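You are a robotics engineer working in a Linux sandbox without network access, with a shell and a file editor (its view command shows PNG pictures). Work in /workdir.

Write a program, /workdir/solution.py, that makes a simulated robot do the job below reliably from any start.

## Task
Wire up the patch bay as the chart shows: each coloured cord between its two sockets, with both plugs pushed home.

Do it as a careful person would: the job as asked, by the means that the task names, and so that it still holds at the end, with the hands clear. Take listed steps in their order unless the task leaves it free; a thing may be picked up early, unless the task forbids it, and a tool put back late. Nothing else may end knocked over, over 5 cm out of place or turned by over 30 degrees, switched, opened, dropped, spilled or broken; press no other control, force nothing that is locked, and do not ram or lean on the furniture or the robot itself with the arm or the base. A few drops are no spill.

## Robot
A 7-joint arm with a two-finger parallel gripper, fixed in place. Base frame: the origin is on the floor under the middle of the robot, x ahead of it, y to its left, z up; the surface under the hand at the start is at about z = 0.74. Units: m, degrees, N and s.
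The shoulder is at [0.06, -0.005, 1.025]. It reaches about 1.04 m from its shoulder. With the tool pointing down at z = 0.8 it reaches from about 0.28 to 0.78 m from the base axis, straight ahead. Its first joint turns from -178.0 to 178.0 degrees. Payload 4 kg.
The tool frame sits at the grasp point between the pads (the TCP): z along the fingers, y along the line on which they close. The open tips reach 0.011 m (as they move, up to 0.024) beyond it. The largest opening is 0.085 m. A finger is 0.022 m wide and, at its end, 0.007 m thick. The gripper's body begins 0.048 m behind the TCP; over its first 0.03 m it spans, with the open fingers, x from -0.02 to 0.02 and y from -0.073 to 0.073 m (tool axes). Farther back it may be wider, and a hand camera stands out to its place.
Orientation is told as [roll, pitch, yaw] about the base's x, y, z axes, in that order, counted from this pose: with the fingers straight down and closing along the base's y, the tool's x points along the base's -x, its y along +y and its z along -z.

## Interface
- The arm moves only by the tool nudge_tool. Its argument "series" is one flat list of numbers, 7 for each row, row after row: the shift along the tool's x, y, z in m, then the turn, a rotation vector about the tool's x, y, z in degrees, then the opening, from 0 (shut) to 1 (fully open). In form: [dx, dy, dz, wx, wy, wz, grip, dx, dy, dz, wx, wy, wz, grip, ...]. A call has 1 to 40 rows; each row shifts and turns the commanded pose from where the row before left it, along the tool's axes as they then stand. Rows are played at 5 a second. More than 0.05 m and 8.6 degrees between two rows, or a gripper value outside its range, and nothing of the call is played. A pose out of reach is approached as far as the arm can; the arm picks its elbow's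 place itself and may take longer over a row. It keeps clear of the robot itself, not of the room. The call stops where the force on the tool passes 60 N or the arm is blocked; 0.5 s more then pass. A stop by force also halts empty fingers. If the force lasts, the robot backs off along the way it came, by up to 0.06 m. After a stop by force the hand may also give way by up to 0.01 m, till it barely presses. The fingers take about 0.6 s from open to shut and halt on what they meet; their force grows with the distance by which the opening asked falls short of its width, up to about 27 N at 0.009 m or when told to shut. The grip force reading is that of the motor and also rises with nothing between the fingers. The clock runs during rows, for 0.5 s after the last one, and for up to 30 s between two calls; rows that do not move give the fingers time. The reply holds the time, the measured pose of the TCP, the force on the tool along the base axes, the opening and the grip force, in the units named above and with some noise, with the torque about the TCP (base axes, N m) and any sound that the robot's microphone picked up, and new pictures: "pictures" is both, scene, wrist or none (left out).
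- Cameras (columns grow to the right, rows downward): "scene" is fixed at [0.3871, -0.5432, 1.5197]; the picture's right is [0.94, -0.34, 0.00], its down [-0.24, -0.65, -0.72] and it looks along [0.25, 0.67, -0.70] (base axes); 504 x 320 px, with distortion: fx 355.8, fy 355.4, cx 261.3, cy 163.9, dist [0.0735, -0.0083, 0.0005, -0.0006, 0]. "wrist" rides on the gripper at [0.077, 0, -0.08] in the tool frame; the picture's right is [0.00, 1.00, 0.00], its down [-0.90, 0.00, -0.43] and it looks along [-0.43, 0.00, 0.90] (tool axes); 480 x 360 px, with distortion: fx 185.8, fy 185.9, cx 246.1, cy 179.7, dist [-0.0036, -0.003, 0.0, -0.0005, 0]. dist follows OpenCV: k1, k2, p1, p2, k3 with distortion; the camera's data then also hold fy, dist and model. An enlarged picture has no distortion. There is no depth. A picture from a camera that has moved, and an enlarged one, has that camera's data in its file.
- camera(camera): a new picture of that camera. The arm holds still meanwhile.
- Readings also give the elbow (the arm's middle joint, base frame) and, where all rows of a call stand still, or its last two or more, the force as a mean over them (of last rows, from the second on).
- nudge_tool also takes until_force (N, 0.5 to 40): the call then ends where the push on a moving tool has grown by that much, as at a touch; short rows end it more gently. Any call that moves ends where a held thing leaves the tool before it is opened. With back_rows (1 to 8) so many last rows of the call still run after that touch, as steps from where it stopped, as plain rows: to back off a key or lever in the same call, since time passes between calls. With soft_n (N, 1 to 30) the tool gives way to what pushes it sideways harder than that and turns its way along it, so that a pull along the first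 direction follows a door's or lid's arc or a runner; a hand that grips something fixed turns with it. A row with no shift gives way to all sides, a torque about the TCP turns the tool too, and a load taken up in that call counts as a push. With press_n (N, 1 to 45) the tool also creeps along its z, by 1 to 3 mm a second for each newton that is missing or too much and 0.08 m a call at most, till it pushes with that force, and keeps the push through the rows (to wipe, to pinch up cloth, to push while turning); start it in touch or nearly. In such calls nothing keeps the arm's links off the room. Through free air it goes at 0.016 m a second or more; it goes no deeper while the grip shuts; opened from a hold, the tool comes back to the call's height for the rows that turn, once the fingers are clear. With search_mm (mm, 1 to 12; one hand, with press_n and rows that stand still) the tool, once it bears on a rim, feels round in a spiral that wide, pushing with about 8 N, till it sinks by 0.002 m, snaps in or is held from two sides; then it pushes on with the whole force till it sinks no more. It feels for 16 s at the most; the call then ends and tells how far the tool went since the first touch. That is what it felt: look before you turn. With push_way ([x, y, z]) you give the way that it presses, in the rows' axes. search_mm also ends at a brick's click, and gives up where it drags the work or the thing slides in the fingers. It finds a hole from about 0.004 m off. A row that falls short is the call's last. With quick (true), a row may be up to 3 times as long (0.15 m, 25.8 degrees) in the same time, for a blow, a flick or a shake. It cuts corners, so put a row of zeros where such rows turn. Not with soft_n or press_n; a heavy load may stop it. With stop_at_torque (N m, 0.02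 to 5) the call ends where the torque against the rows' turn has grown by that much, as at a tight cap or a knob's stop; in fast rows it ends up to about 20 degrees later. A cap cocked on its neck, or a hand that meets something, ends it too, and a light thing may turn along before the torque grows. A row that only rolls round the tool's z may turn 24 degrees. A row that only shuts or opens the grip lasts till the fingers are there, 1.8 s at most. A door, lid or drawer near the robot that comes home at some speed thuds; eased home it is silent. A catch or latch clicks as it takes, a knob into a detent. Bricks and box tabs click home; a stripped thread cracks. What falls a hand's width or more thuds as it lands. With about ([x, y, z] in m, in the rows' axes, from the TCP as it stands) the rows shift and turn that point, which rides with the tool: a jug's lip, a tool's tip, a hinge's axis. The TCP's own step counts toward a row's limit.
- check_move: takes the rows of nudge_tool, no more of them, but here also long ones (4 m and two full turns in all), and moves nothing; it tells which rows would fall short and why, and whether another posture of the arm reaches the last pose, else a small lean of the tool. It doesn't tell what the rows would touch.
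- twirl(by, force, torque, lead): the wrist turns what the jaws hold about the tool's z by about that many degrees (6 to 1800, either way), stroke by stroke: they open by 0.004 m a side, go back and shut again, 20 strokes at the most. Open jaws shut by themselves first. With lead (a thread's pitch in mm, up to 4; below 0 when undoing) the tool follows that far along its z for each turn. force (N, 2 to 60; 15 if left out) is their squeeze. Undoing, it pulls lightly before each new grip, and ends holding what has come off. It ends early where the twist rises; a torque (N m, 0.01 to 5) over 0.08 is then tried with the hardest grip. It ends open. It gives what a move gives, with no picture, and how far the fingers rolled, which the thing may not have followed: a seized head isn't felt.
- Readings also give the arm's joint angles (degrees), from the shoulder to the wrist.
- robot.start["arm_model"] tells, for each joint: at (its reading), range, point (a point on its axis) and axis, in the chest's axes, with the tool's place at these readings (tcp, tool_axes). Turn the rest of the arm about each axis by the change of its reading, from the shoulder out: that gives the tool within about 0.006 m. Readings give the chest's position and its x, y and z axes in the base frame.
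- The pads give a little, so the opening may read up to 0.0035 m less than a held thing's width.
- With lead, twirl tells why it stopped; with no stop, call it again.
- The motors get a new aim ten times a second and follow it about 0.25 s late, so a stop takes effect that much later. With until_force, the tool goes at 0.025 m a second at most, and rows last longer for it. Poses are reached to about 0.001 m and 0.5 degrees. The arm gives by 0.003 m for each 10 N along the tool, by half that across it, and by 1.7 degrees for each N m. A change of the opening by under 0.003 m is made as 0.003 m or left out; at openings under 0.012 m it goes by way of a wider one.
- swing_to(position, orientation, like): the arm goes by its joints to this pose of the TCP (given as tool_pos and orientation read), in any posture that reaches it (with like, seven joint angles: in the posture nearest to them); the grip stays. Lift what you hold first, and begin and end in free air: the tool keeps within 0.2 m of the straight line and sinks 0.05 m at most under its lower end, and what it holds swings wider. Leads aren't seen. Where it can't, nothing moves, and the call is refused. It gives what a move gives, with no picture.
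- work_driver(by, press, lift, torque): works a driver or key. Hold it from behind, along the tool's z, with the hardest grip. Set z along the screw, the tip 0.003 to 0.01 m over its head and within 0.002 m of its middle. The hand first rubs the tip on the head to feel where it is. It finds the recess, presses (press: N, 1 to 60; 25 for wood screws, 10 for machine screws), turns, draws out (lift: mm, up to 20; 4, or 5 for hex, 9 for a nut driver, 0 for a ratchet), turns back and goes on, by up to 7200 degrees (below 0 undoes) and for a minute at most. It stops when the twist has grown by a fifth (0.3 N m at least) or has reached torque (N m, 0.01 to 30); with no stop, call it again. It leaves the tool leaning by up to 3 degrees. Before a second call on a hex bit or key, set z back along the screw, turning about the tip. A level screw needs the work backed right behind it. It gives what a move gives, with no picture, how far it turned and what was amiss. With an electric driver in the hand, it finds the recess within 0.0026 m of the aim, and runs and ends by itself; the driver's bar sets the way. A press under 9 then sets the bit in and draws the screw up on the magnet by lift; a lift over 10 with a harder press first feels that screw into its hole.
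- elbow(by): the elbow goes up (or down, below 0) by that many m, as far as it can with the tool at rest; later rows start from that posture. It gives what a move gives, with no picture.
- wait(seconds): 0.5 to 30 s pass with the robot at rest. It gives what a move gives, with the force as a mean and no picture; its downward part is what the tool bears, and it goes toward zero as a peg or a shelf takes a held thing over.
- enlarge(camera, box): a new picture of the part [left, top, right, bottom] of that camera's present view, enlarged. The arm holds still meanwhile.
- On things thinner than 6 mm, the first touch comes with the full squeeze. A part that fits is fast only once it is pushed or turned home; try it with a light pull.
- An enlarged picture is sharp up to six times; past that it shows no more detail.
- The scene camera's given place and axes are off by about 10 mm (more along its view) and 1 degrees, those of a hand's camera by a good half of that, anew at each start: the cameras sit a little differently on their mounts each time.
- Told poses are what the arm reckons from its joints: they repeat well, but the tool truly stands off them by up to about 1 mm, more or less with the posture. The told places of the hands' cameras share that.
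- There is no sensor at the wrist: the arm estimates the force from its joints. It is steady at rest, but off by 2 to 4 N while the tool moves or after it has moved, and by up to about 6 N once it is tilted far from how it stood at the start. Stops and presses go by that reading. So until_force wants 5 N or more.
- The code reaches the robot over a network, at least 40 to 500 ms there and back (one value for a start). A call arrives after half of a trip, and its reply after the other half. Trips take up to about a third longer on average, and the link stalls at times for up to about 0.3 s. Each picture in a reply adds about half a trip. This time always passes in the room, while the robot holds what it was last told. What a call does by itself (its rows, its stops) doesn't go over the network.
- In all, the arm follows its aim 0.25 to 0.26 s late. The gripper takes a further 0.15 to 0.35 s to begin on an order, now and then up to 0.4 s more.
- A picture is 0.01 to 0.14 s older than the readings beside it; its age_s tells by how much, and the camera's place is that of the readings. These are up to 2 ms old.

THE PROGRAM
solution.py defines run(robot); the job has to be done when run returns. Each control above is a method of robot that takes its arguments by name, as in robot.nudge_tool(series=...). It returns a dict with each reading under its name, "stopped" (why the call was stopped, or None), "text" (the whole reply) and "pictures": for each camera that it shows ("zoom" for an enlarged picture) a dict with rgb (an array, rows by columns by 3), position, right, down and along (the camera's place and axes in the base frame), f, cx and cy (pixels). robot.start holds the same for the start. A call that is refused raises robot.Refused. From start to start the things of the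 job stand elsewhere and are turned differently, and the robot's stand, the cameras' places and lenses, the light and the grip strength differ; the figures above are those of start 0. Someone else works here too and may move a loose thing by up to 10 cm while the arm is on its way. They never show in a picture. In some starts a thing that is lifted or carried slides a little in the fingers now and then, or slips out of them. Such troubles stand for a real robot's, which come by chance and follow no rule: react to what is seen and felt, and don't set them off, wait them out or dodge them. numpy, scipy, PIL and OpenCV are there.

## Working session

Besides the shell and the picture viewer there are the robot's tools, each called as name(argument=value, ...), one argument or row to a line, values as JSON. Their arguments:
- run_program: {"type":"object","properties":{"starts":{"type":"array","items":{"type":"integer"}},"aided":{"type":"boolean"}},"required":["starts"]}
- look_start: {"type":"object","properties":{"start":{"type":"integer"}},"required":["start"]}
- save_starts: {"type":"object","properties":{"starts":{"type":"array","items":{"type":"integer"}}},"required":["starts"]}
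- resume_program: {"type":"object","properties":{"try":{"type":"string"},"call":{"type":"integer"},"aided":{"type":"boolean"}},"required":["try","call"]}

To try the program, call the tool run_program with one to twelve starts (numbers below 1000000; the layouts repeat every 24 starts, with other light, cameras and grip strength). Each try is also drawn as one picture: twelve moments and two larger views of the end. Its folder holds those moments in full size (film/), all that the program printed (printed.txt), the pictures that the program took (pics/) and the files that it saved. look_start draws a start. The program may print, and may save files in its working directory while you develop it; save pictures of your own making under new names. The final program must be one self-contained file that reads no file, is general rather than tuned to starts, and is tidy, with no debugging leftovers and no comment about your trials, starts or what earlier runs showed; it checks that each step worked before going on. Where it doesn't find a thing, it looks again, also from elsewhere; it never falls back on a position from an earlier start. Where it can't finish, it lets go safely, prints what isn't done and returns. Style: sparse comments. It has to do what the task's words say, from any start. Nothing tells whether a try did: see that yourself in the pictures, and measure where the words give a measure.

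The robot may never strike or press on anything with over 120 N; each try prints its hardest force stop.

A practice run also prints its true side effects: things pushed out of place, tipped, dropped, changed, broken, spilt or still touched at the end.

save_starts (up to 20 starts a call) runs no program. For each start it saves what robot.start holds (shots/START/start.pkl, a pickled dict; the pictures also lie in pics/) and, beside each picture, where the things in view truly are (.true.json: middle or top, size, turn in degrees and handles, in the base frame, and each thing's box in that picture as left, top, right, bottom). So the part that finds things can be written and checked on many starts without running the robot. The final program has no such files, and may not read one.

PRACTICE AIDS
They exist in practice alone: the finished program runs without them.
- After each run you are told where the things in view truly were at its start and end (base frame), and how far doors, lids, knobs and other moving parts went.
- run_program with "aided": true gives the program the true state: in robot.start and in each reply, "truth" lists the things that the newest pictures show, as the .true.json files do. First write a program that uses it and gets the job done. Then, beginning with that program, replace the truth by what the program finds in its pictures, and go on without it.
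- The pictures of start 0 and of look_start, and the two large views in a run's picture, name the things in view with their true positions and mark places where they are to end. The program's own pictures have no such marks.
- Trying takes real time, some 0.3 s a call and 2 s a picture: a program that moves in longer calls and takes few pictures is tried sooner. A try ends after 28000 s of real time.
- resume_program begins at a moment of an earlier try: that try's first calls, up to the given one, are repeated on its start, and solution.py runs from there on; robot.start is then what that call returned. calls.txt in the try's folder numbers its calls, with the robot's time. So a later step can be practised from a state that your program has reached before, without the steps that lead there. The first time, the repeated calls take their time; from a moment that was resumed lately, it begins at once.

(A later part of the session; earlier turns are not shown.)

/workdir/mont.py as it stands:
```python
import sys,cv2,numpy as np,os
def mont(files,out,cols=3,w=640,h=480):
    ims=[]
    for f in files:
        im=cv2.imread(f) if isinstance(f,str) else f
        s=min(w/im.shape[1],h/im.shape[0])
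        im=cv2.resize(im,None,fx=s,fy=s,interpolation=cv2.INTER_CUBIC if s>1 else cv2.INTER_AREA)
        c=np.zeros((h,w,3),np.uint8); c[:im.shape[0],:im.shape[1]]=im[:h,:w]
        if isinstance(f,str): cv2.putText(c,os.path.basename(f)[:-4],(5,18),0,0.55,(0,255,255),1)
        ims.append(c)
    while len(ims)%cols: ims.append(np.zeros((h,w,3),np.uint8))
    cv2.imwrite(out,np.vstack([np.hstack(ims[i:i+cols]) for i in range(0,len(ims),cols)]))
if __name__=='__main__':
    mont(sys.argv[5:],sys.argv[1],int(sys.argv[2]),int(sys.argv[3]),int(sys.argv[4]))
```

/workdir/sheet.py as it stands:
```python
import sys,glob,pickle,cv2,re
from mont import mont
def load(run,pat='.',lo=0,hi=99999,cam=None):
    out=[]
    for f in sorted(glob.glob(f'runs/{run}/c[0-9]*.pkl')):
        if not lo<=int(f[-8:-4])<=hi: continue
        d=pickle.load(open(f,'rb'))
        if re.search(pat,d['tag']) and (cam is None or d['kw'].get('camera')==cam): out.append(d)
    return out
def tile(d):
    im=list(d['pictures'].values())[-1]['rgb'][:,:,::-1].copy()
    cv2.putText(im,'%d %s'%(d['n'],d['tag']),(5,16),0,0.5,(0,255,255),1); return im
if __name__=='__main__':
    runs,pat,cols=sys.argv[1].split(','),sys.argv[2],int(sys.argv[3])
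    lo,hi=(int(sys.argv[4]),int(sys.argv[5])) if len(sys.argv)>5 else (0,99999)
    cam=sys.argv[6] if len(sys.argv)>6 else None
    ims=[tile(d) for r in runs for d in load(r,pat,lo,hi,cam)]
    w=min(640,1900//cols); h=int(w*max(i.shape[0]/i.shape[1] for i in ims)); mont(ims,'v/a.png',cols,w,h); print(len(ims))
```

```bash
cd /workdir; sed -n '620,660p;1015,1160p' runs/032_start25/log.txt | grep -v STATE | cut -c1-170; python3 sheet.py 032_start25 'shoulder|final|hooked' 4 400 900
```

```text
lean -44 31
  #427 nu t=872 p=[608, 266, 868] o=[0, -32, 135] F=[-2, -2, 3] w=0.0133 q=[17, 64, 14, 41, 143, -96, 129] real 17/1484 
  #428 enlarge picture hover green
measured 0.44 [-3.6  0.8 25.9] 58.2
  in hand: believed [-3.6  0.  25.9] 58 true [-4.6  0.2 25.8] 58 tip err [ 0.4  0.1 -0.6] z 0.835
  #429 enlarge picture scene hover
  #430 nu t=874 p=[608, 267, 861] o=[0, -32, 135] F=[-1, -2, 3] w=0.0133 q=[17, 64, 14, 42, 142, -96, 130] real 2/1490 
  #431 nu t=875 p=[609, 267, 844] o=[0, -32, 136] F=[0, -2, 8] w=0.0133 q=[17, 66, 14, 42, 142, -94, 131] real 5/1495 
touch [ 0.3  0.4 17.3]
  #432 nu t=878 p=[608, 266, 834] o=[-1, -32, 136] F=[1, -1, 26] w=0.0133 q=[17, 65, 13, 44, 142, -92, 133] real 7/1503 
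  #433 nu t=880 p=[608, 266, 834] o=[-1, -32, 136] F=[2, -1, 25] w=0.0133 q=[17, 65, 13, 44, 142, -92, 133] real 7/1510 
  #434 nu t=882 p=[608, 267, 825] o=[-2, -32, 136] F=[6, 1, 33] w=0.0133 q=[17, 66, 13, 46, 141, -90, 134] real 8/1518 
  #435 nu t=885 p=[607, 268, 815] o=[-3, -32, 138] F=[6, 3, 44] w=0.0137 q=[17, 66, 13, 47, 141, -88, 136] real 8/1526 
  #436 nu t=887 p=[607, 268, 815] o=[-1, -32, 136] F=[6, 4, 4] w=0.0133 q=[17, 66, 14, 46, 142, -90, 134] real 7/1533 
pushed [ -1.1   2.1 -11. ] 45 
  #437 enlarge picture pushed green
measured 0.00 [-11.    1.1  14.5] 59.7
  in hand: believed [-3.6  0.  25.9] 58 true [-10.1   0.4  13.2] 59 tip err [  0.6   1.3 -14.2] z 0.796
  #438 nu t=889 p=[608, 268, 815] o=[-1, -32, 137] F=[0, -2, 3] w=0.0211 q=[17, 66, 14, 46, 142, -90, 134] real 8/1542 
  #439 nu t=892 p=[594, 276, 864] o=[1, 0, 135] F=[-1, -1, 1] w=0.0211 q=[40, 51, 28, 66, 158, -70, 122] real 8/1550 
  #440 nu t=893 p=[594, 275, 865] o=[1, 0, 135] F=[-1, -1, 1] w=0.0211 q=[40, 51, 28, 66, 158, -70, 122] real 1/1550 
  #441 nu t=894 p=[597, 278, 863] o=[0, 0, 136] F=[-2, -1, 2] w=0.0211 q=[40, 51, 28, 65, 157, -69, 123] real 1/1552 
  #442 nu t=895 p=[597, 278, 863] o=[0, 0, 136] F=[-2, -2, 2] w=0.0090 q=[40, 51, 28, 65, 157, -69, 123] real 3/1555 
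  #443 nu t=897 p=[598, 278, 847] o=[0, 0, 136] F=[-1, -2, 3] w=0.0090 q=[40, 52, 27, 66, 157, -67, 123] real 6/1560 stopped in row 7: TOUCH
SHOULDER touch [0.7 0.  3.5] 0.009 True
  #444 nu t=899 p=[597, 278, 846] o=[-1, 0, 136] F=[-3, -2, 25] w=0.0090 q=[40, 51, 27, 68, 157, -66, 124] real 7/1568 
  #445 nu t=902 p=[598, 278, 846] o=[-1, 0, 136] F=[-3, -3, 27] w=0.0090 q=[40, 51, 27, 68, 157, -66, 124] real 8/1575 
  #446 nu t=904 p=[597, 277, 845] o=[-1, 0, 136] F=[-3, -3, 36] w=0.0094 q=[40, 51, 27, 69, 156, -64, 124] real 8/1583 
  #447 nu t=906 p=[597, 277, 843] o=[-2, 0, 136] F=[-4, -3, 48] w=0.0097 q=[40, 51, 27, 70, 156, -63, 124] real 8/1591 heard: snap
  #448 nu t=908 p=[598, 278, 844] o=[0, 0, 136] F=[-1, -2, 7] w=0.0090 q=[40, 52, 27, 67, 157, -66, 123] real 6/1597 
SHOULDER pushed [ 0.7 -0.2  0.2] 0.009 snap
  #449 enlarge picture shoulder
  #450 nu t=910 p=[597, 278, 843] o=[0, 0, 136] F=[-2, 0, 1] w=0.0207 q=[40, 52, 27, 67, 157, -66, 123] real 5/1603 
  #451 nu t=911 p=[597, 278, 843] o=[0, 0, 136] F=[-2, 0, 1] w=0.0207 q=[40, 52, 27, 67, 157, -66, 123] real 3/1606 
  #452 nu t=914 p=[596, 278, 886] o=[0, 0, 136] F=[-1, 0, 1] w=0.0207 q=[40, 49, 28, 64, 158, -72, 122] real 7/1614 
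  #453 nu t=918 p=[597, 278, 976] o=[0, 0, 136] F=[-1, 0, 1] w=0.0207 q=[40, 46, 31, 54, 158, -85, 121] real 2/1616 
  #454 enlarge picture scene in
== yellow (0, 5) twin None laid False
  #455 nu t=921 p=[543, -6, 1019] o=[-18, 0, 90] F=[-1, -1, 1] w=0.0207 q=[36, 16, 48, 100, 162, -52, 107] real 2/1618 
  #456 enlarge picture pair yellow
  #707 nu t=1462 p=[545, 239, 862] o=[0, 0, -89] F=[-2, -3, -2] w=0.0203 q=[36, 42, 17, 82, -13, 59, 74] real 4/2896 
  #708 nu t=1462 p=[545, 240, 864] o=[0, 0, -89] F=[-2, -3, -2] w=0.0203 q=[36, 41, 17, 82, -13, 58, 74] real 3/2899 
  #709 nu t=1464 p=[544, 240, 864] o=[0, 0, -89] F=[-6, -2, 1] w=0.0094 q=[36, 42, 17, 82, -13, 59, 74] real 6/2905 
  #710 nu t=1466 p=[544, 240, 858] o=[0, 0, -89] F=[-4, -2, 1] w=0.0090 q=[36, 42, 16, 82, -13, 58, 74] real 7/2911 stopped in row 5: TOUCH
SHOULDER touch [-1.   0.8 14.3] 0.009 True
  #711 nu t=1468 p=[544, 240, 843] o=[1, 1, -89] F=[-4, -1, 25] w=0.0090 q=[35, 42, 16, 85, -13, 54, 75] real 12/2923 
  #712 nu t=1470 p=[544, 240, 843] o=[1, 1, -89] F=[-5, -1, 27] w=0.0090 q=[35, 42, 15, 85, -13, 54, 75] real 11/2934 
  #713 nu t=1472 p=[544, 240, 843] o=[0, 0, -89] F=[-2, 0, 6] w=0.0090 q=[35, 43, 15, 84, -13, 55, 75] real 8/2943 
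SHOULDER pushed [-1.2  0.2 -0.2] 0.009 
  #714 enlarge picture shoulder
  #715 nu t=1474 p=[544, 240, 845] o=[0, 0, -89] F=[-2, 0, 0] w=0.0207 q=[35, 42, 15, 84, -13, 55, 74] real 9/2952 
  #716 nu t=1475 p=[544, 240, 845] o=[0, 0, -89] F=[-2, 0, 0] w=0.0207 q=[35, 42, 15, 84, -13, 55, 74] real 1/2953 
  #717 nu t=1478 p=[543, 239, 884] o=[0, 0, -89] F=[-2, 0, 0] w=0.0207 q=[35, 40, 16, 81, -11, 60, 73] real 7/2959 
  #718 nu t=1482 p=[542, 239, 974] o=[0, 0, -89] F=[-2, 0, 1] w=0.0207 q=[35, 34, 16, 73, -9, 74, 71] real 2/2961 
HOOKED 0
  #719 enlarge picture scene hooked
  #720 nu t=1490 p=[383, 238, 958] o=[-30, 0, -90] F=[-1, 1, 2] w=0.0207 q=[33, 36, 12, 80, -18, 93, 72] real 4/2966 
  #721 nu t=1491 p=[383, 238, 981] o=[-30, 0, -90] F=[-1, 0, 2] w=0.0207 q=[33, 35, 12, 78, -17, 96, 71] real 1/2967 
  #722 enlarge picture scene in
== white (1, 4) twin (0, 3) laid False
  #723 nu t=1497 p=[479, 127, 1021] o=[0, 0, 90] F=[-1, 1, 1] w=0.0207 q=[52, 24, 52, 89, -19, 77, -87] real 3/2971 
  #724 enlarge picture wide white
wide 0.88[-193, -120, 7]-110/-29 0.51[87, 155, 7]-80/0 0.45[-180, 148, 7]85/-29
  #725 enlarge picture pair white
  #726 nu t=1500 p=[278, 126, 1022] o=[0, 0, 90] F=[-1, 0, 1] w=0.0207 q=[78, -9, 42, 118, 7, 70, -129] real 1/2973 
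  #727 enlarge picture pair white
pair 0.82[-193, -121, 7]-99/0  err [-0.2, -0.6, 0.1] 1 (true slope 0)
  #728 camera picture bay
bay 0.63 [-1. -1.] 0.5
plan 34 (0.67, 0.0, [-0.0065, 0.0, 0.0185], [0.5, -0.0, 0.87], False)
  #729 nu t=1504 p=[381, 110, 796] o=[0, 60, 81] F=[-3, 1, 3] w=0.0269 q=[67, 67, 37, 90, 5, 76, -137] real 2/2978 
  #730 enlarge picture above white
above 0.83[-193, -121, 7]-96/0 [-0.2 -0.4  0. ]  err [-0.4, -1.0, 0.1] 2 (true slope 0)
  #731 nu t=1507 p=[381, 110, 762] o=[-1, 60, 80] F=[-2, 2, 3] w=0.0269 q=[67, 71, 36, 89, 4, 74, -139] real 1/2980 
  #732 nu t=1508 p=[381, 110, 762] o=[-1, 60, 80] F=[-2, 2, 3] w=0.0133 q=[67, 71, 36, 89, 4, 74, -139] real 2/2981 
  #733 nu t=1510 p=[382, 110, 803] o=[-1, 60, 80] F=[-3, 2, 2] w=0.0133 q=[68, 66, 38, 91, 5, 77, -137] real 6/2988 
  #734 enlarge picture held white
measured 0.50 [-7.6  0.2 19.3] 59.6
  in hand: believed [-7.6  0.  19.3] 60 true [-7.7 -0.1 18.6] 60 tip err [-0.2 -0.6  0.3] z 0.787
  #735 nu t=1528 p=[597, 187, 990] o=[0, -30, 91] F=[0, 1, 1] w=0.0133 q=[17, 37, 25, 76, -46, 78, -72] real 61/3050 
  #736 camera picture bay
bay 0.47 [-2. -0.] 0.5
BAY MOVED
  #737 enlarge picture high white
measured 0.47 [-6.2  0.6 18.1] 58.5
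  in hand: believed [-6.2  0.  18.1] 59 true [-7.4 -0.6 17.7] 60 tip err [-0.4 -1.9 -0.9] z 0.965
lean -89 31
  #738 nu t=1536 p=[596, 187, 860] o=[0, -32, 90] F=[-3, -1, 2] w=0.0133 q=[14, 46, 20, 86, -53, 64, -59] real 20/3073 
  #739 enlarge picture hover white
measured 0.51 [-5.1  0.3 15.9] 59.1
  in hand: believed [-5.1  0.  15.9] 59 true [-7.7  0.  18.2] 60 tip err [-0.5 -4.3  0.5] z 0.835
  #740 enlarge picture scene hover
  #741 nu t=1538 p=[597, 189, 852] o=[0, -31, 91] F=[-2, -1, 2] w=0.0133 q=[15, 46, 21, 85, -53, 64, -59] real 3/3082 
  #742 nu t=1540 p=[596, 190, 847] o=[0, -31, 91] F=[-2, -1, 2] w=0.0133 q=[15, 47, 20, 85, -53, 64, -59] real 5/3087 stopped in row 4: TOUCH
touch [ 0.1 -0.2 29.6]
  #743 nu t=1545 p=[597, 186, 816] o=[0, -33, 91] F=[-1, -1, 2] w=0.0133 q=[12, 50, 18, 87, -56, 61, -54] real 21/3108 the tool went since the first touch: [0.0011, -0.00
searched [ 0.8 -3.4 -1. ] True snap
  #744 nu t=1547 p=[597, 186, 816] o=[0, -33, 91] F=[-2, -2, 5] w=0.0133 q=[12, 50, 18, 87, -56, 61, -54] real 4/3113 
pushed [ 0.8 -3.1 -0.5] 0 snap
  #745 nu t=1548 p=[596, 186, 815] o=[0, -33, 91] F=[-1, -2, 2] w=0.0211 q=[12, 50, 18, 87, -56, 61, -54] real 3/3116 
  #746 nu t=1550 p=[597, 162, 854] o=[0, -33, 91] F=[-2, -1, 1] w=0.0211 q=[10, 46, 19, 86, -53, 65, -55] real 3/3119 
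  #747 nu t=1556 p=[597, 162, 982] o=[0, -33, 91] F=[1, 0, 0] w=0.0211 q=[11, 37, 21, 77, -47, 78, -68] real 3/3122 
  #748 enlarge picture scene in
  #749 nu t=1557 p=[597, 163, 1010] o=[0, -33, 91] F=[0, -1, -1] w=0.0211 q=[11, 36, 22, 74, -46, 81, -71] real 1/3123 
  #750 nu t=1559 p=[421, 301, 1069] o=[0, -33, 91] F=[0, -1, 1] w=0.0211 q=[34, 12, 18, 98, -39, 66, -92] real 1/3124 
  #751 sw t=1570 p=[420, 300, 1070] o=[0, -18, -39] F=[-2, 1, 0] w=0.0211 q=[49, 21, -4, 79, 20, 81, 86] real 6/3130 
  #752 nu t=1571 p=[500, 318, 1085] o=[0, -18, -39] F=[-2, 1, 1] w=0.0211 q=[45, 30, -1, 61, 18, 87, 94] real 1/3131 
  #753 camera picture bay
bay 0.59 [ 1. -1.] 0.0
  #754 enlarge picture final
  #755 nu t=1573 p=[480, 261, 1086] o=[0, -18, 1] F=[-2, 0, 0] w=0.0211 q=[30, 15, -11, 85, 16, 67, 136] real 1/3133 
  #756 camera picture bay
bay 0.58 [ 1. -1.] 0.0
  #757 enlarge picture final
  #758 nu t=1575 p=[419, 209, 1070] o=[0, -18, 1] F=[0, 1, -1] w=0.0211 q=[28, 4, -11, 100, 14, 61, 137] real 1/3135 
  #759 sw t=1589 p=[421, 210, 1070] o=[0, -18, 36] F=[-1, -1, 1] w=0.0211 q=[102, 27, 106, 104, -39, 72, -133] real 8/3143 
  #760 nu t=1590 p=[497, 210, 1084] o=[0, -18, 36] F=[-2, 0, 1] w=0.0211 q=[80, 29, 89, 91, -42, 76, -132] real 1/3144 
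  #761 camera picture bay
bay 0.6 [ 1. -1.] 0.0
  #762 enlarge picture final
FINAL {(0, 2): (0.72, 0.5), (1, 0): (0.74, 1.0), (0, 0): (0.76, 2.0), (1, 1): (0.65, 1.5), (0, 4): (0.6, 2.5), (1, 2): (0.71, -2.0), (0, 5): (0.64, 1.5), (1, 3): (0.59, 9
  #763 nu t=1593 p=[510, 216, 1085] o=[0, -18, 16] F=[-1, 1, 0] w=0.0211 q=[82, 36, 94, 89, -44, 78, -152] real 1/3146 
  #764 camera picture bay
bay 0.63 [ 1. -0.] 0.0
  #765 enlarge picture final
  #766 nu t=1595 p=[419, 270, 1070] o=[0, -18, 16] F=[-1, -1, 0] w=0.0211 q=[103, 38, 106, 98, -43, 76, -159] real 1/3149 
  #767 sw t=1609 p=[420, 269, 1070] o=[0, -18, -19] F=[-2, 0, 1] w=0.0211 q=[46, 13, -1, 90, 18, 71, 108] real 8/3157 
  #768 nu t=1610 p=[511, 268, 1085] o=[0, -18, -19] F=[-2, 1, 1] w=0.0211 q=[40, 22, 0, 75, 16, 74, 118] real 1/3157 
  #769 camera picture bay
bay 0.6 [ 1. -1.] 0.0
  #770 enlarge picture final
  #771 nu t=1612 p=[543, 312, 1086] o=[0, -18, -54] F=[-3, 0, 0] w=0.0211 q=[45, 39, 7, 46, 13, 96, 88] real 1/3160 
  #772 camera picture bay
bay 0.62 [ 1. -1.] 0.0
  #773 enlarge picture final
  #774 nu t=1614 p=[525, 278, 1085] o=[0, -18, -84] F=[-2, 1, 1] w=0.0211 q=[44, 41, 12, 43, 8, 105, 64] real 1/3162 
  #775 camera picture bay
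bay 0.62 [ 1. -1.] 0.0
  #776 enlarge picture final
FINAL {(1, 3): (0.69, 9.5)}
PROUD (1, 3)
  #777 nu t=1617 p=[595, 240, 1011] o=[0, 0, -123] F=[-2, 0, 1] w=0.0211 q=[31, 41, 16, 54, -11, 86, 39] real 1/3164 
  #778 nu t=1623 p=[595, 240, 864] o=[0, 0, -123] F=[-1, -1, 2] w=0.0211 q=[32, 47, 15, 70, -12, 65, 41] real 6/3170 
  #779 nu t=1624 p=[595, 240, 864] o=[0, 0, -123] F=[-1, -1, 2] w=0.0211 q=[32, 47, 15, 70, -12, 65, 41] real 1/3171 
  #780 nu t=1625 p=[595, 240, 864] o=[0, 0, -124] F=[-1, -1, 2] w=0.0211 q=[32, 46, 15, 71, -12, 63, 41] real 2/3173 
  #781 nu t=1626 p=[595, 241, 863] o=[0, 0, -124] F=[-1, -1, 3] w=0.0086 q=[32, 47, 15, 71, -12, 64, 41] real 4/3176 
  #782 nu t=1628 p=[596, 241, 843] o=[0, 0, -124] F=[-2, 0, 3] w=0.0094 q=[32, 48, 15, 72, -13, 61, 41] real 9/3185 stopped in row 7: TOUCH
SHOULDER touch [ 1.   0.8 -0.3] 0.0094 True
  #783 nu t=1631 p=[596, 241, 843] o=[1, 1, -124] F=[-2, 0, 27] w=0.0094 q=[32, 47, 14, 74, -13, 59, 41] real 11/3196 
  #784 nu t=1632 p=[596, 241, 843] o=[0, 0, -124] F=[-1, 1, 5] w=0.0094 q=[32, 48, 14, 72, -12, 60, 41] real 9/3205 
SHOULDER pushed [ 0.9  0.7 -0.4] 0.0094 
  #785 enlarge picture shoulder
  #786 nu t=1634 p=[595, 240, 841] o=[0, 0, -124] F=[-1, 0, 1] w=0.0207 q=[32, 48, 15, 72, -12, 61, 41] real 6/3212 
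  #787 nu t=1635 p=[595, 240, 841] o=[0, 0, -124] F=[-1, 0, 1] w=0.0207 q=[32, 48, 15, 72, -12, 61, 41] real 3/3215 
  #788 nu t=1637 p=[595, 240, 886] o=[0, 0, -124] F=[-1, 0, 1] w=0.0207 q=[32, 45, 15, 69, -11, 67, 40] real 7/3222 
  #789 nu t=1642 p=[595, 240, 980] o=[0, 0, -124] F=[-2, 1, 0] w=0.0207 q=[31, 41, 15, 59, -10, 80, 38] real 3/3225 
  #790 nu t=1648 p=[511, 177, 1085] o=[0, -18, 16] F=[-1, -1, 1] w=0.0207 q=[75, 20, 74, 91, -24, 66, -163] real 4/3228 
  #791 camera picture bay
bay 0.61 [ 1. -1.] 0.0
  #792 enlarge picture final
  #793 nu t=1651 p=[420, 230, 1069] o=[0, -18, 16] F=[-2, 1, 0] w=0.0207 q=[99, 44, 115, 102, -49, 82, -146] real 2/3231 
  #794 sw t=1665 p=[420, 231, 1070] o=[0, -18, -19] F=[0, 0, 0] w=0.0207 q=[45, 10, 1, 94, 17, 69, 112] real 7/3239 
  #795 nu t=1666 p=[513, 230, 1086] o=[0, -18, -19] F=[-2, 0, 0] w=0.0207 q=[38, 19, 3, 79, 14, 72, 123] real 1/3240 
  #796 camera picture bay
bay 0.61 [ 1. -1.] 0.0
  #797 enlarge picture final
  #798 nu t=1669 p=[543, 274, 1084] o=[0, -18, -54] F=[-2, 0, 0] w=0.0207 q=[44, 34, 10, 54, 12, 91, 91] real 1/3242 
  #799 camera picture bay
bay 0.63 [ 1. -1.] 0.0
  #800 enlarge picture final
  #801 nu t=1671 p=[542, 256, 1085] o=[0, -18, -84] F=[-1, 0, 0] w=0.0207 q=[42, 41, 15, 43, 7, 105, 67] real 1/3244 
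  #802 camera picture bay
bay 0.58 [ 1. -1.] 0.0
  #803 enlarge picture final
FINAL {(1, 4): (0.37, 8.8)}
  #804 enlarge picture scene end
18
```

View /workdir/v/a.png

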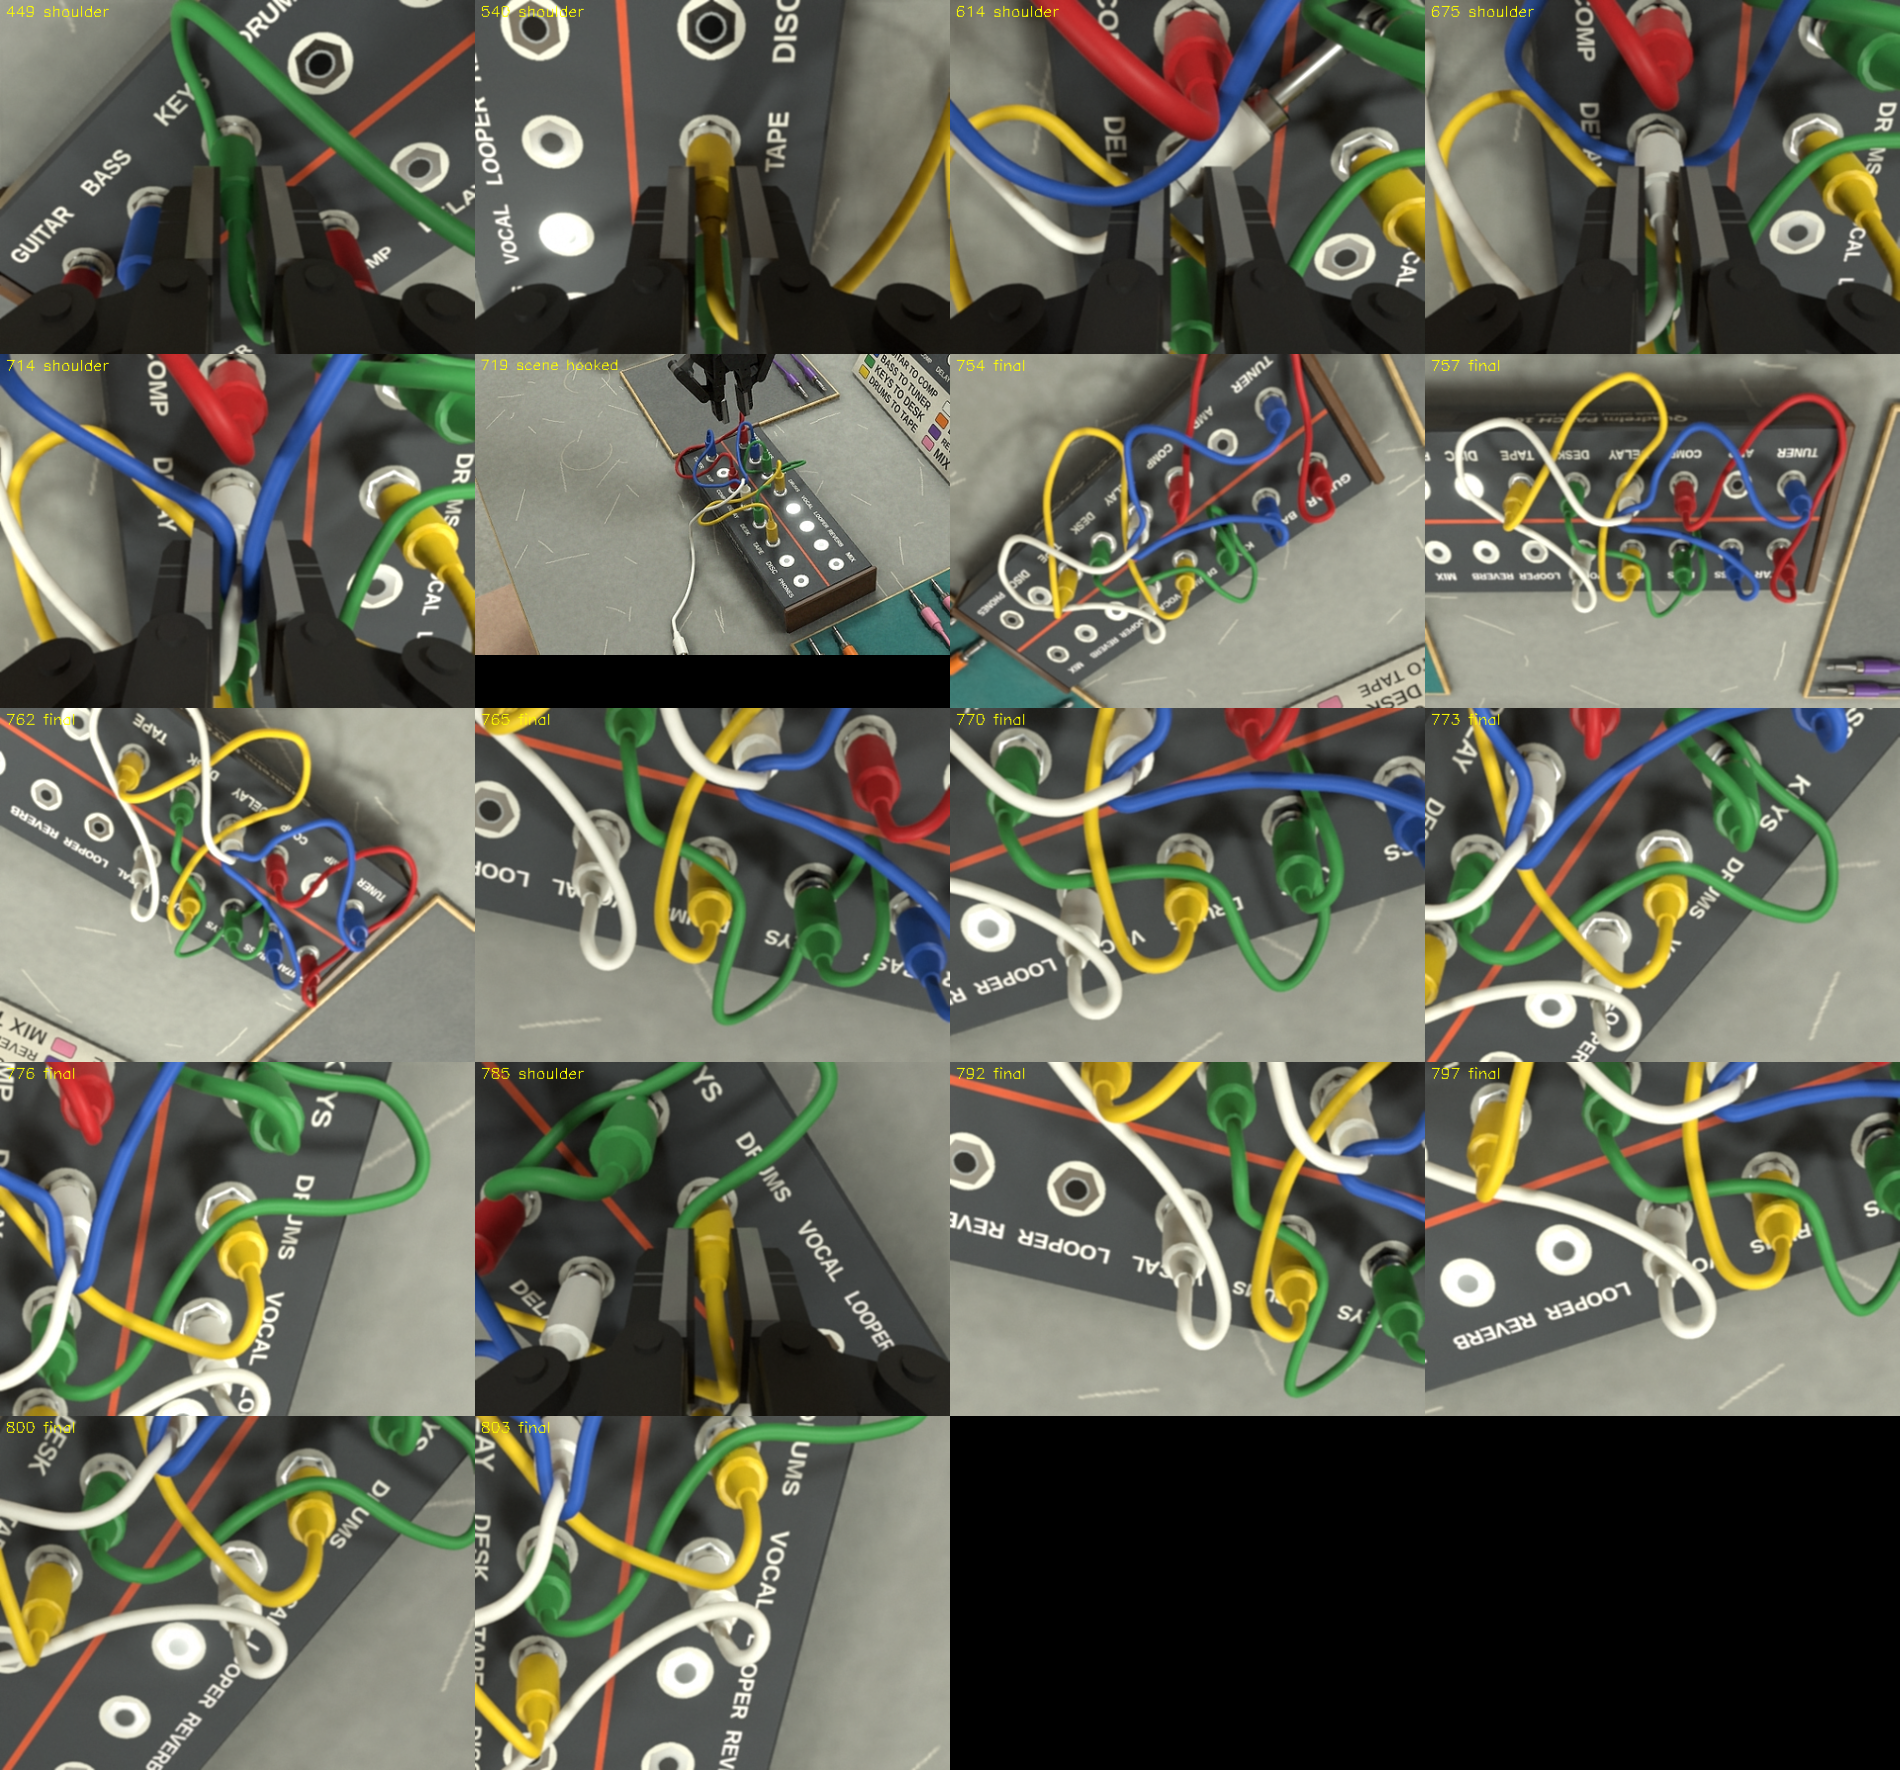

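```bash
cd /workdir; cat > t_g.py <<'E'
import glob,pickle,numpy as np
for f in sorted(glob.glob('runs/032_start25/c0*.pkl')):
    n=int(f[-8:-4])
    if n<430: continue
    d=pickle.load(open(f,'rb'))
    g=[t for t in d['truth'] or [] if t['name']=='green jack plug']
    if g: print(n,d['tag'],[np.round(t['centre'],4).tolist() for t in g])
E
python3 t_g.py | head -40; grep -h "SHOULDER pushed" runs/0[23]*/log.txt | awk '{print}' | sed 's/[][]/ /g' | awk '{print $5, $6, $7}' | sort -n | uniq -c | head -90
```

```text
437 pushed green [[0.546, 0.203, 0.792], [0.596, 0.279, 0.796]]
449 shoulder [[0.546, 0.203, 0.792], [0.596, 0.279, 0.792]]
454 scene in [[0.546, 0.203, 0.792], [0.596, 0.279, 0.795]]
456 pair yellow [[0.546, 0.203, 0.792], [0.596, 0.279, 0.795]]
458 pair yellow [[0.546, 0.203, 0.792], [0.596, 0.279, 0.795]]
460 above yellow [[0.546, 0.203, 0.792], [0.596, 0.279, 0.795]]
469 scene laid [[0.546, 0.203, 0.792], [0.596, 0.279, 0.795]]
474 pair yellow [[0.546, 0.203, 0.792], [0.596, 0.279, 0.795]]
476 pair yellow [[0.546, 0.203, 0.792], [0.596, 0.279, 0.795]]
477 bay [[0.546, 0.203, 0.792], [0.596, 0.279, 0.795]]
479 above yellow [[0.546, 0.203, 0.792], [0.596, 0.279, 0.795]]
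483 held yellow [[0.546, 0.203, 0.792], [0.596, 0.279, 0.795]]
484 scene trouble [[0.546, 0.203, 0.792], [0.596, 0.279, 0.795]]
491 wide yellow [[0.546, 0.203, 0.792], [0.596, 0.279, 0.795]]
492 pair yellow [[0.546, 0.203, 0.792], [0.596, 0.279, 0.795]]
494 pair yellow [[0.546, 0.203, 0.792], [0.596, 0.279, 0.795]]
495 bay [[0.546, 0.203, 0.792], [0.596, 0.279, 0.795]]
497 above yellow [[0.546, 0.203, 0.792], [0.596, 0.279, 0.795]]
506 scene laid [[0.546, 0.203, 0.792], [0.596, 0.279, 0.795]]
508 pair yellow [[0.546, 0.203, 0.792], [0.596, 0.279, 0.795]]
510 pair yellow [[0.546, 0.203, 0.792], [0.596, 0.279, 0.795]]
511 bay [[0.546, 0.203, 0.792], [0.596, 0.279, 0.795]]
515 above yellow [[0.546, 0.203, 0.792], [0.596, 0.279, 0.795]]
519 held yellow [[0.546, 0.203, 0.792], [0.596, 0.279, 0.795]]
521 bay [[0.546, 0.203, 0.792], [0.596, 0.279, 0.795]]
522 high yellow [[0.546, 0.203, 0.792], [0.596, 0.279, 0.795]]
524 hover yellow [[0.546, 0.203, 0.792], [0.596, 0.279, 0.795]]
525 scene hover [[0.546, 0.203, 0.792], [0.596, 0.279, 0.795]]
540 shoulder [[0.546, 0.203, 0.792], [0.596, 0.279, 0.795]]
545 scene in [[0.546, 0.203, 0.792], [0.596, 0.279, 0.795]]
547 wide yellow [[0.546, 0.203, 0.792], [0.596, 0.279, 0.795]]
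548 pair yellow [[0.546, 0.203, 0.792], [0.596, 0.279, 0.795]]
550 pair yellow [[0.546, 0.203, 0.792], [0.596, 0.279, 0.795]]
551 bay [[0.546, 0.203, 0.792], [0.596, 0.279, 0.795]]
553 above yellow [[0.546, 0.203, 0.792], [0.596, 0.279, 0.795]]
557 held yellow [[0.546, 0.203, 0.792], [0.596, 0.279, 0.795]]
559 bay [[0.546, 0.203, 0.792], [0.596, 0.279, 0.795]]
560 high yellow [[0.546, 0.203, 0.792], [0.596, 0.279, 0.795]]
562 hover yellow [[0.546, 0.203, 0.792], [0.596, 0.279, 0.795]]
563 scene hover [[0.546, 0.203, 0.792], [0.596, 0.279, 0.795]]
      1 -23.4 0.01 
      1 -22. 0.0092 
      1 -21.8 0.01 
      1 -20.8 0.01 
      1 -20.7 0.0086 
      1 -18.3 0.0097 
      1 -17.1 0.01 
      1 -16.8 0.0096 
      1 -15.6 0.0132 
      1 -15.5 0.0086 
      1 -14. 0.0132 
      1 -13.8 0.0099 
      1 -13.4 0.0096 
      1 -12.9 0.0095 
      1 -12.9 0.0096 
      1 -12.8 0.0137 
      1 -12.3 0.0093 
      1 -10.2 0.008 
      1 -10. 0.0095 
      1 -1.2 0.0088 
      1 -1.1 0.0096 
      1 -1. 0.0088 
      4 -0.9 0.0088 
      1 -0.9 0.0088 snap
      2 -0.9 0.0092 
      1 -0.8 0.0083 
      2 -0.8 0.0084 
      1 -0.8 0.0086 
      1 -0.8 0.0087 
      8 -0.8 0.0088 
      1 -0.8 0.0092 
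      1 -0.8 0.0095 
      3 -0.7 0.0084 
      2 -0.7 0.0087 
      1 -0.7 0.0087 snap
      6 -0.7 0.0088 
      1 -0.7 0.0088 snap
      1 -0.7 0.009 
      2 -0.7 0.0092 
      1 -0.7 0.0094 
      1 -0.7 0.0099 
      1 -0.6 0.0086 snap
      1 -0.6 0.0087 
      1 -0.6 0.0087 snap
      4 -0.6 0.0088 
      1 -0.6 0.0088 snap
      1 -0.6 0.009 snap
      4 -0.6 0.0092 
      1 -0.6 0.0097 
      1 -0.6 0.0104 
      1 -0.5 0.0087 
      1 -0.5 0.0087 snap
      4 -0.5 0.0088 
      1 -0.5 0.0089 
      1 -0.5 0.009 
      1 -0.5 0.009 snap
      2 -0.5 0.0092 
      1 -0.4 0.0085 snap
      1 -0.4 0.0087 
      1 -0.4 0.0092 
      1 -0.4 0.0094 
      1 -0.4 0.0099 snap
      1 -0.4 0.01 
      1 -0.3 0.0084 
      1 -0.3 0.0086 
      1 -0.3 0.0087 
      2 -0.3 0.0088 
      1 -0.3 0.0092 
      1 -0.2 0.0084 
      1 -0.2 0.0087 
      1 -0.2 0.0088 
      1 -0.2 0.0088 snap
      1 -0.2 0.009 
      1 -0.2 0.0091 
      1 -0.1 0.0092 
      1 -0. 0.0087 
      1 0.2 0.009 snap
      1 0.6 0.0092 
      1 0.8 0.0084 
      1 1.2 0.0083 
      1 1.5 0.0088 
      1 1.6 0.0087 
      1 1.6 0.009 snap
      1 1.7 0.0087 
      1 2. 0.0086 
      1 2. 0.0089 
      1 2.2 0.0094 
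      1 2.5 0.0087 
      1 2.5 0.0088 
      1 2.7 0.0088 snap
```

```bash
cd /workdir; grep -h "SHOULDER" runs/0[23]*/log.txt | sed 's/[][]/ /g' | awk '$2=="touch"{t=$5} $2=="pushed"{print t, $5, $7}' | sort -n | awk '$1>-4 && $1<8' | tr '\n' ';'; echo; grep -n "def press_shoulder" -B32 -A24 src/e_job.py; grep -n "    def move" -A75 src/a_core.py; cat src/x_resume.py build.sh mkres.py; cat src/x_seat.py
```

```text
-1. -1.2 ;-0.8 -0.7 ;-0.8 -0.8 ;-0.7 -0.8 ;-0.7 -0.8 ;-0.7 -0.8 ;-0.7 -0.8 ;-0.6 -0.6 ;-0.6 -0.7 ;-0.6 -0.7 ;-0.6 -0.7 ;-0.6 -0.8 ;-0.6 -0.8 ;-0.5 -0.6 ;-0.5 -0.6 ;-0.5 -0.7 ;-0.5 -0.7 ;-0.5 -0.7 ;-0.5 -0.7 ;-0.5 -0.8 ;-0.5 -1.1 ;-0.4 -0.6 ;-0.4 -0.6 ;-0.4 -0.7 ;-0.4 -0.7 ;-0.4 -0.9 ;-0.3 -0.4 ;-0.3 -0.5 ;-0.3 -0.5 ;-0.3 -0.5 ;-0.3 -0.6 ;-0.3 -0.7 ;-0.2 -0.3 ;-0.2 -0.5 ;-0.2 -0.8 ;-0.1 -0. ;-0.1 -0.2 ;-0.1 -0.2 ;-0.1 -0.3 ;-0.1 -0.3 ;-0. -0.2 ;-0. -0.3 ;0. -0.8 ;0.1 -0.5 ;1. -0.3 ;1.4 -0.9 ;1.5 -0.5 ;1.5 -0.9 ;1.8 -0.9 ;1.9 -0.5 ;1.9 -0.8 ;2. -0.7 ;2.5 -0.8 ;2.5 -0.9 ;2.6 -0.8 ;2.9 3.1 ;3. -0.8 ;3.2 -0.7 snap;3.3 1.7 ;3.4 2. ;3.4 2.9 snap;3.5 -0.6 ;3.5 0.2 snap;3.6 1.6 snap;3.8 2. ;4.1 2.2 ;4.1 2.5 ;4.8 -0.6 ;5.3 -0.4 snap;5.4 2.5 ;5.6 -0.4 ;5.8 2.7 snap;6. -0.6 snap;6.4 -0.4 ;6.5 -0.5 snap;7. -0.6 snap;7.1 -0.1 ;7.5 -0.7 ;7.6 -0.5 snap;7.6 -0.6 snap;7.7 -0.8 ;7.8 -0.7 ;7.8 -1. ;
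390-        self.planner.seated[place] = colour
391-        home = 'snap' in hand.heard and force <= 25 and -0.003 < proud < 0.001
392-        if not home and self.stays_proud(place, bearing(pose[1][:, 1])) and tries_left and self.unplug(*pose):
393-            self.held = held
394-            self.unsure.discard(place)
395-            del self.planner.seated[place]
396-            return False
397-        self.back_off()
398-        if place not in self.planner.seated:
399-            raise Trouble('the plug is not in its socket')
400-        return True
401-
402-    def stays_proud(self, place, closing):
403-        """Press the plug between the open fingers till it is felt to be home or missing; True if nothing helps."""
404-        hand = self.hand
405-        self.unsure.add(place)
406-        for attempt, twist in enumerate((0, 0, 60, 0)):
407-            poses = self.planner.shoulders(place, [closing + twist * share for share in (1, -1, 0.5, -0.5, 0)])
408-            poses = ((p, R) for p, R in poses if self.arm.follow(hand.q, [(p + 0.02 * UP, R), (p, R)])[1] > 2)
409-            p, R = next(poses, (None, None))
410-            if p is None or not hand.feel([(p + 0.02 * UP, R)], 10):
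411-                return False
412-            if attempt:
413-                self.comb(p, R)
414-            rise, width = self.press_shoulder(p, R)
415-            if rise < -0.006 and width < 0.011:
416-                del self.planner.seated[place]
417-            if place not in self.planner.seated or -0.003 < rise < 0.0003 and width < 0.0125:
418-                self.unsure.discard(place)
419-                return False
420-        return True
421-
422:    def press_shoulder(self, p, R):
423-        """Push a plug with the fingertips closed behind its barrel; tells their height over home and their gap."""
424-        hand = self.hand
425-        hand.rest()
426-        hand.move([(p + 0.02 * UP, R)])
427-        hand.grip(0.009)
428-        hand.heard = ''
429-        hand.move([(p - 0.008 * UP, R)], speed=0.02, until_force=7)
430-        dlog('SHOULDER touch', ((hand.p - p) * 1000).round(1), hand.width, hand.stopped)
431-        self.push(p[2] - 0.0005)
432-        dlog('SHOULDER pushed', ((hand.p - p) * 1000).round(1), hand.width, hand.heard)
433-        snap_held(hand, 'shoulder')  #dev
434-        felt = hand.p[2] - p[2], hand.width
435-        hand.grip(RELEASE)
436-        hand.rest()
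437-        return felt
438-
439-    def unplug(self, p, R):
440-        """Draw a plug out again, so that a cord that is wound round it slips off."""
441-        hand, grasp, out = self.hand, (p + 0.003 * UP, R), (p + HOVER * UP, R)
442-        if hand.feel([(p + 0.02 * UP, R)], 10):
443-            hand.rest()
444-            hand.feel([grasp], 10)
445-        if not hand.near(*grasp):
446-            return False
318:    def move(self, path, speed=0.24, rest=0, **options):
319-        """Follow a list of poses; tells whether the last one was reached."""
320-        poses = self.steps(path, speed) + path[-1:] * rest
321-        for i in range(0, len(poses), 40):
322-            part = poses[i:i + 40]
323-            rows = [[*(p1 - p0) @ R0, *np.degrees(log_rot(R0.T @ R1))]
324-                    for (p0, R0), (p1, R1) in zip([self.aim] + part, part)]
325-            self.aim = part[-1]
326-            self.play(rows, **options)
327-            if self.stopped or not self.near(*part[-1], 0.006, 3):
328-                return False
329-        return True
330-
331-    def feel(self, path, force=7, speed=0.24):
332-        """Follow a list of poses slowly, and give up where something resists twice."""
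333-        before, stuck = self.force, np.zeros(3)
334-        for _ in range(5):
335-            poses = self.steps(path, speed)
336-            if self.move(poses, speed, until_force=force):
337-                return True
338-            if not self.stopped or norm(self.p - stuck) < 0.008 or norm(self.force - before) > force + 3:
339-                break
340-            stuck = self.p
341-            passed = np.argmin([norm(p - self.p) + 0.1 * norm(log_rot(R.T @ self.R)) for p, R in poses])
342-            path = poses[passed + 1:] or poses[-1:]
343-        return False
344-
345-    def press_down(self, force, rows, lean=12, **options):
346-        """Press downwards; aiming a little towards the shoulder makes up for the way the arm yields."""
347-        way = turn(np.cross(UP, self.p - self.arm.shoulder), lean) @ -UP
348-        self.play([np.zeros(6)] * rows, press_n=force, push_way=floats(way @ self.R), **options)
349-        if not self.stopped:
350-            self.aim = self.p + YIELD * force * way, self.R
351-
352-    def shift(self, step):
353-        """Move the aim by a small step, whatever holds the tool back."""
354-        self.aim = self.aim[0] + step, self.aim[1]
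355-        self.play([np.r_[step @ self.aim[1], 0, 0, 0]])
356-
357-    def rest(self):
358-        self.play([np.zeros(6)] * 2)
359-        self.sync()
360-
361-    def grip(self, opening):
362-        self.opening = opening
363-        self.play([np.zeros(6)])
364-
365-    def swing(self, p, R, q):
366-        try:
367-            reply = self.robot.swing_to(position=floats(p), orientation=floats(to_rpy(R)),
368-                                        like=floats(np.degrees(q)))
369-        except self.robot.Refused:
370-            return False
371-        self.aim = p, R
372-        self.take(reply)
373-        return self.near(p, R)
374-
375-    def swing_round(self, p, R, q):
376-        """Swing by way of a plain posture with the fingers down."""
377-        for roll in (q[6], self.q[6], 0):
378-            plain = np.r_[(self.q[0] + q[0]) / 4, np.radians([10, 0, 90, 0, 80]), roll]
379-            if self.swing(*self.arm.forward(plain)[:2], plain) and self.swing(p, R, q):
380-                return True
381-        return False
382-
383-    def go(self, way, **options):
384-        if way.swing is not None:
385-            if self.p[2] < HIGH - 0.02:
386-                self.move([self.arm.comfortable(np.array([*self.p[:2], HIGH]), self.R)])
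387-            self.move([self.arm.comfortable(way.poses[0][0], self.aim[1])])
388-            if not self.swing(*way.poses[0], way.swing) and not self.swing_round(*way.poses[0], way.swing):
389-                return False
390-        return self.move(way.poses, **options)
391-
392-    def view(self):
393-        return View(self.robot.camera(camera='wrist')['pictures']['wrist'], self.mount)

def restore(robot):
    global STATE, COLOUR, PLACE
    _, STATE, COLOUR, PLACE = min(CASES, key=lambda c: abs(c[0][0] - robot.start['clock']) + norm(np.array(c[0][1]) - 1000 * np.array(robot.start['tool_pos'])))
    robot = Spy(robot)
    robot.start = {**robot.start, 'pictures': {**robot.camera(camera='wrist')['pictures'], **robot.camera(camera='scene')['pictures']}}
    job = Job(robot); hand = job.hand
    hand.mount = np.array(STATE['mount']); job.bay = Bay(*STATE['bay']); job.planner = Planner(hand, job.bay)
    job.grey = np.array(STATE['grey']); job.planner.seated = dict(STATE['seated']); job.planner.chart = tuple(np.array(c) for c in STATE['chart'])
    job.hints = {k: np.array(v) for k, v in STATE['hints'].items()}; job.touched = set(STATE['touched'])
    job.track_bay = lambda slack: True
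    job.chart = dict(red=((0,2),(1,0)), blue=((0,0),(1,1)), green=((0,4),(1,2)), yellow=((0,5),(1,3)), white=((0,3),(1,4)), orange=((0,1),(1,5)), purple=((0,7),(1,6)), pink=((0,6),(1,7)))
    return job
#!/bin/sh
cd /workdir && cat src/a_core.py src/b_bay.py src/c_sight.py src/c2_held.py src/d_plan.py src/dev.py src/e_job.py > solution.py && python3 -m py_compile solution.py && rm -rf __pycache__
import sys,re,subprocess
# mkres.py BODYFILE RUN:CALL ... : builds solution.py that restores the job state in force at CALL
body=sys.argv[1]; cases=[]
for a in sys.argv[2:]:
    run,call=a.split(':'); call=int(call)
    L=open(f'runs/{run}/log.txt').read().split('\n'); st=head=None
    for i,l in enumerate(L):
        if l.startswith('STATE') and int(l.split()[1])<=call: st=l.split(' ',2)[2]; head=L[i-1]
        m=re.match(r'  #(\d+) \w\w t=(\d+) p=(\[.*?\])',l)
        if m and int(m.group(1))<=call: key=(int(m.group(2)),eval(m.group(3))); line=l
    cases.append('(%r,%s,%r,%s)'%(key,st,head.split()[1],re.search(r'\(\d, \d\)',head).group(0))); print(head,line[:110])
subprocess.run(['./build.sh'])
s=open('solution.py').read(); s=s[:s.index('def run(robot)')]
s+='\nCASES=[%s]\n'%',\n'.join(cases)+open('src/x_resume.py').read()+open(body).read()
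open('solution.py','w').write(s)

def run(robot):
    job = restore(robot); hand = job.hand; hand.opening = 0; job.least_width = 0.01
    self, colour, place = job, COLOUR, PLACE
    a = np.radians(58.5)
    job.held = Plug(np.array([-0.0057, 0, 0.0192 if colour == 'orange' else 0.0215]), np.array([np.cos(a), 0, np.sin(a)]))
    closing = bearing(hand.R[:, 1])
    hand.robot.tag = 'pushed ' + colour
    home, R = holding(job.held, job.planner.plug_in(place).centre, upright(job.held, closing))
    top = home[2] + 0.08
    if colour == 'red':
        real = job.press_shoulder; count = []
        def fake(p, R):
            count.append(real(p, R)); return count[-1] and len(count) > 4
        job.press_shoulder = fake
        push = job.push; job.push = lambda floor=0.0: max(push(floor), 35)
    done = job.seat(colour, place, (home, R), 2)
    for tries_left in (1, 0):
        if done: break
        dlog('MISSED')
        self.carry(colour, [(np.array([*hand.p[:2], top]), R)], True)
        hand.robot.tag = 'high ' + colour
        home, R = self.aim_at(place, closing)
        self.carry(colour, [(np.array([*home[:2], top]), R), (home + HOVER * UP, R)], True)
        hand.robot.tag = 'hover ' + colour
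        home, R = self.aim_at(place, closing)
        hand.robot.tag = 'pushed ' + colour
        if place[0] == 0 and self.planner.seated and not self.stir(home, R):
            dlog('STIR stopped')
            home, R = self.aim_at(place, closing)
        done = self.enter(home, R) and self.seat(colour, place, (home, R), tries_left)
    snap(hand, job.bay, 'scene end')
    print(done, job.unsure)
```

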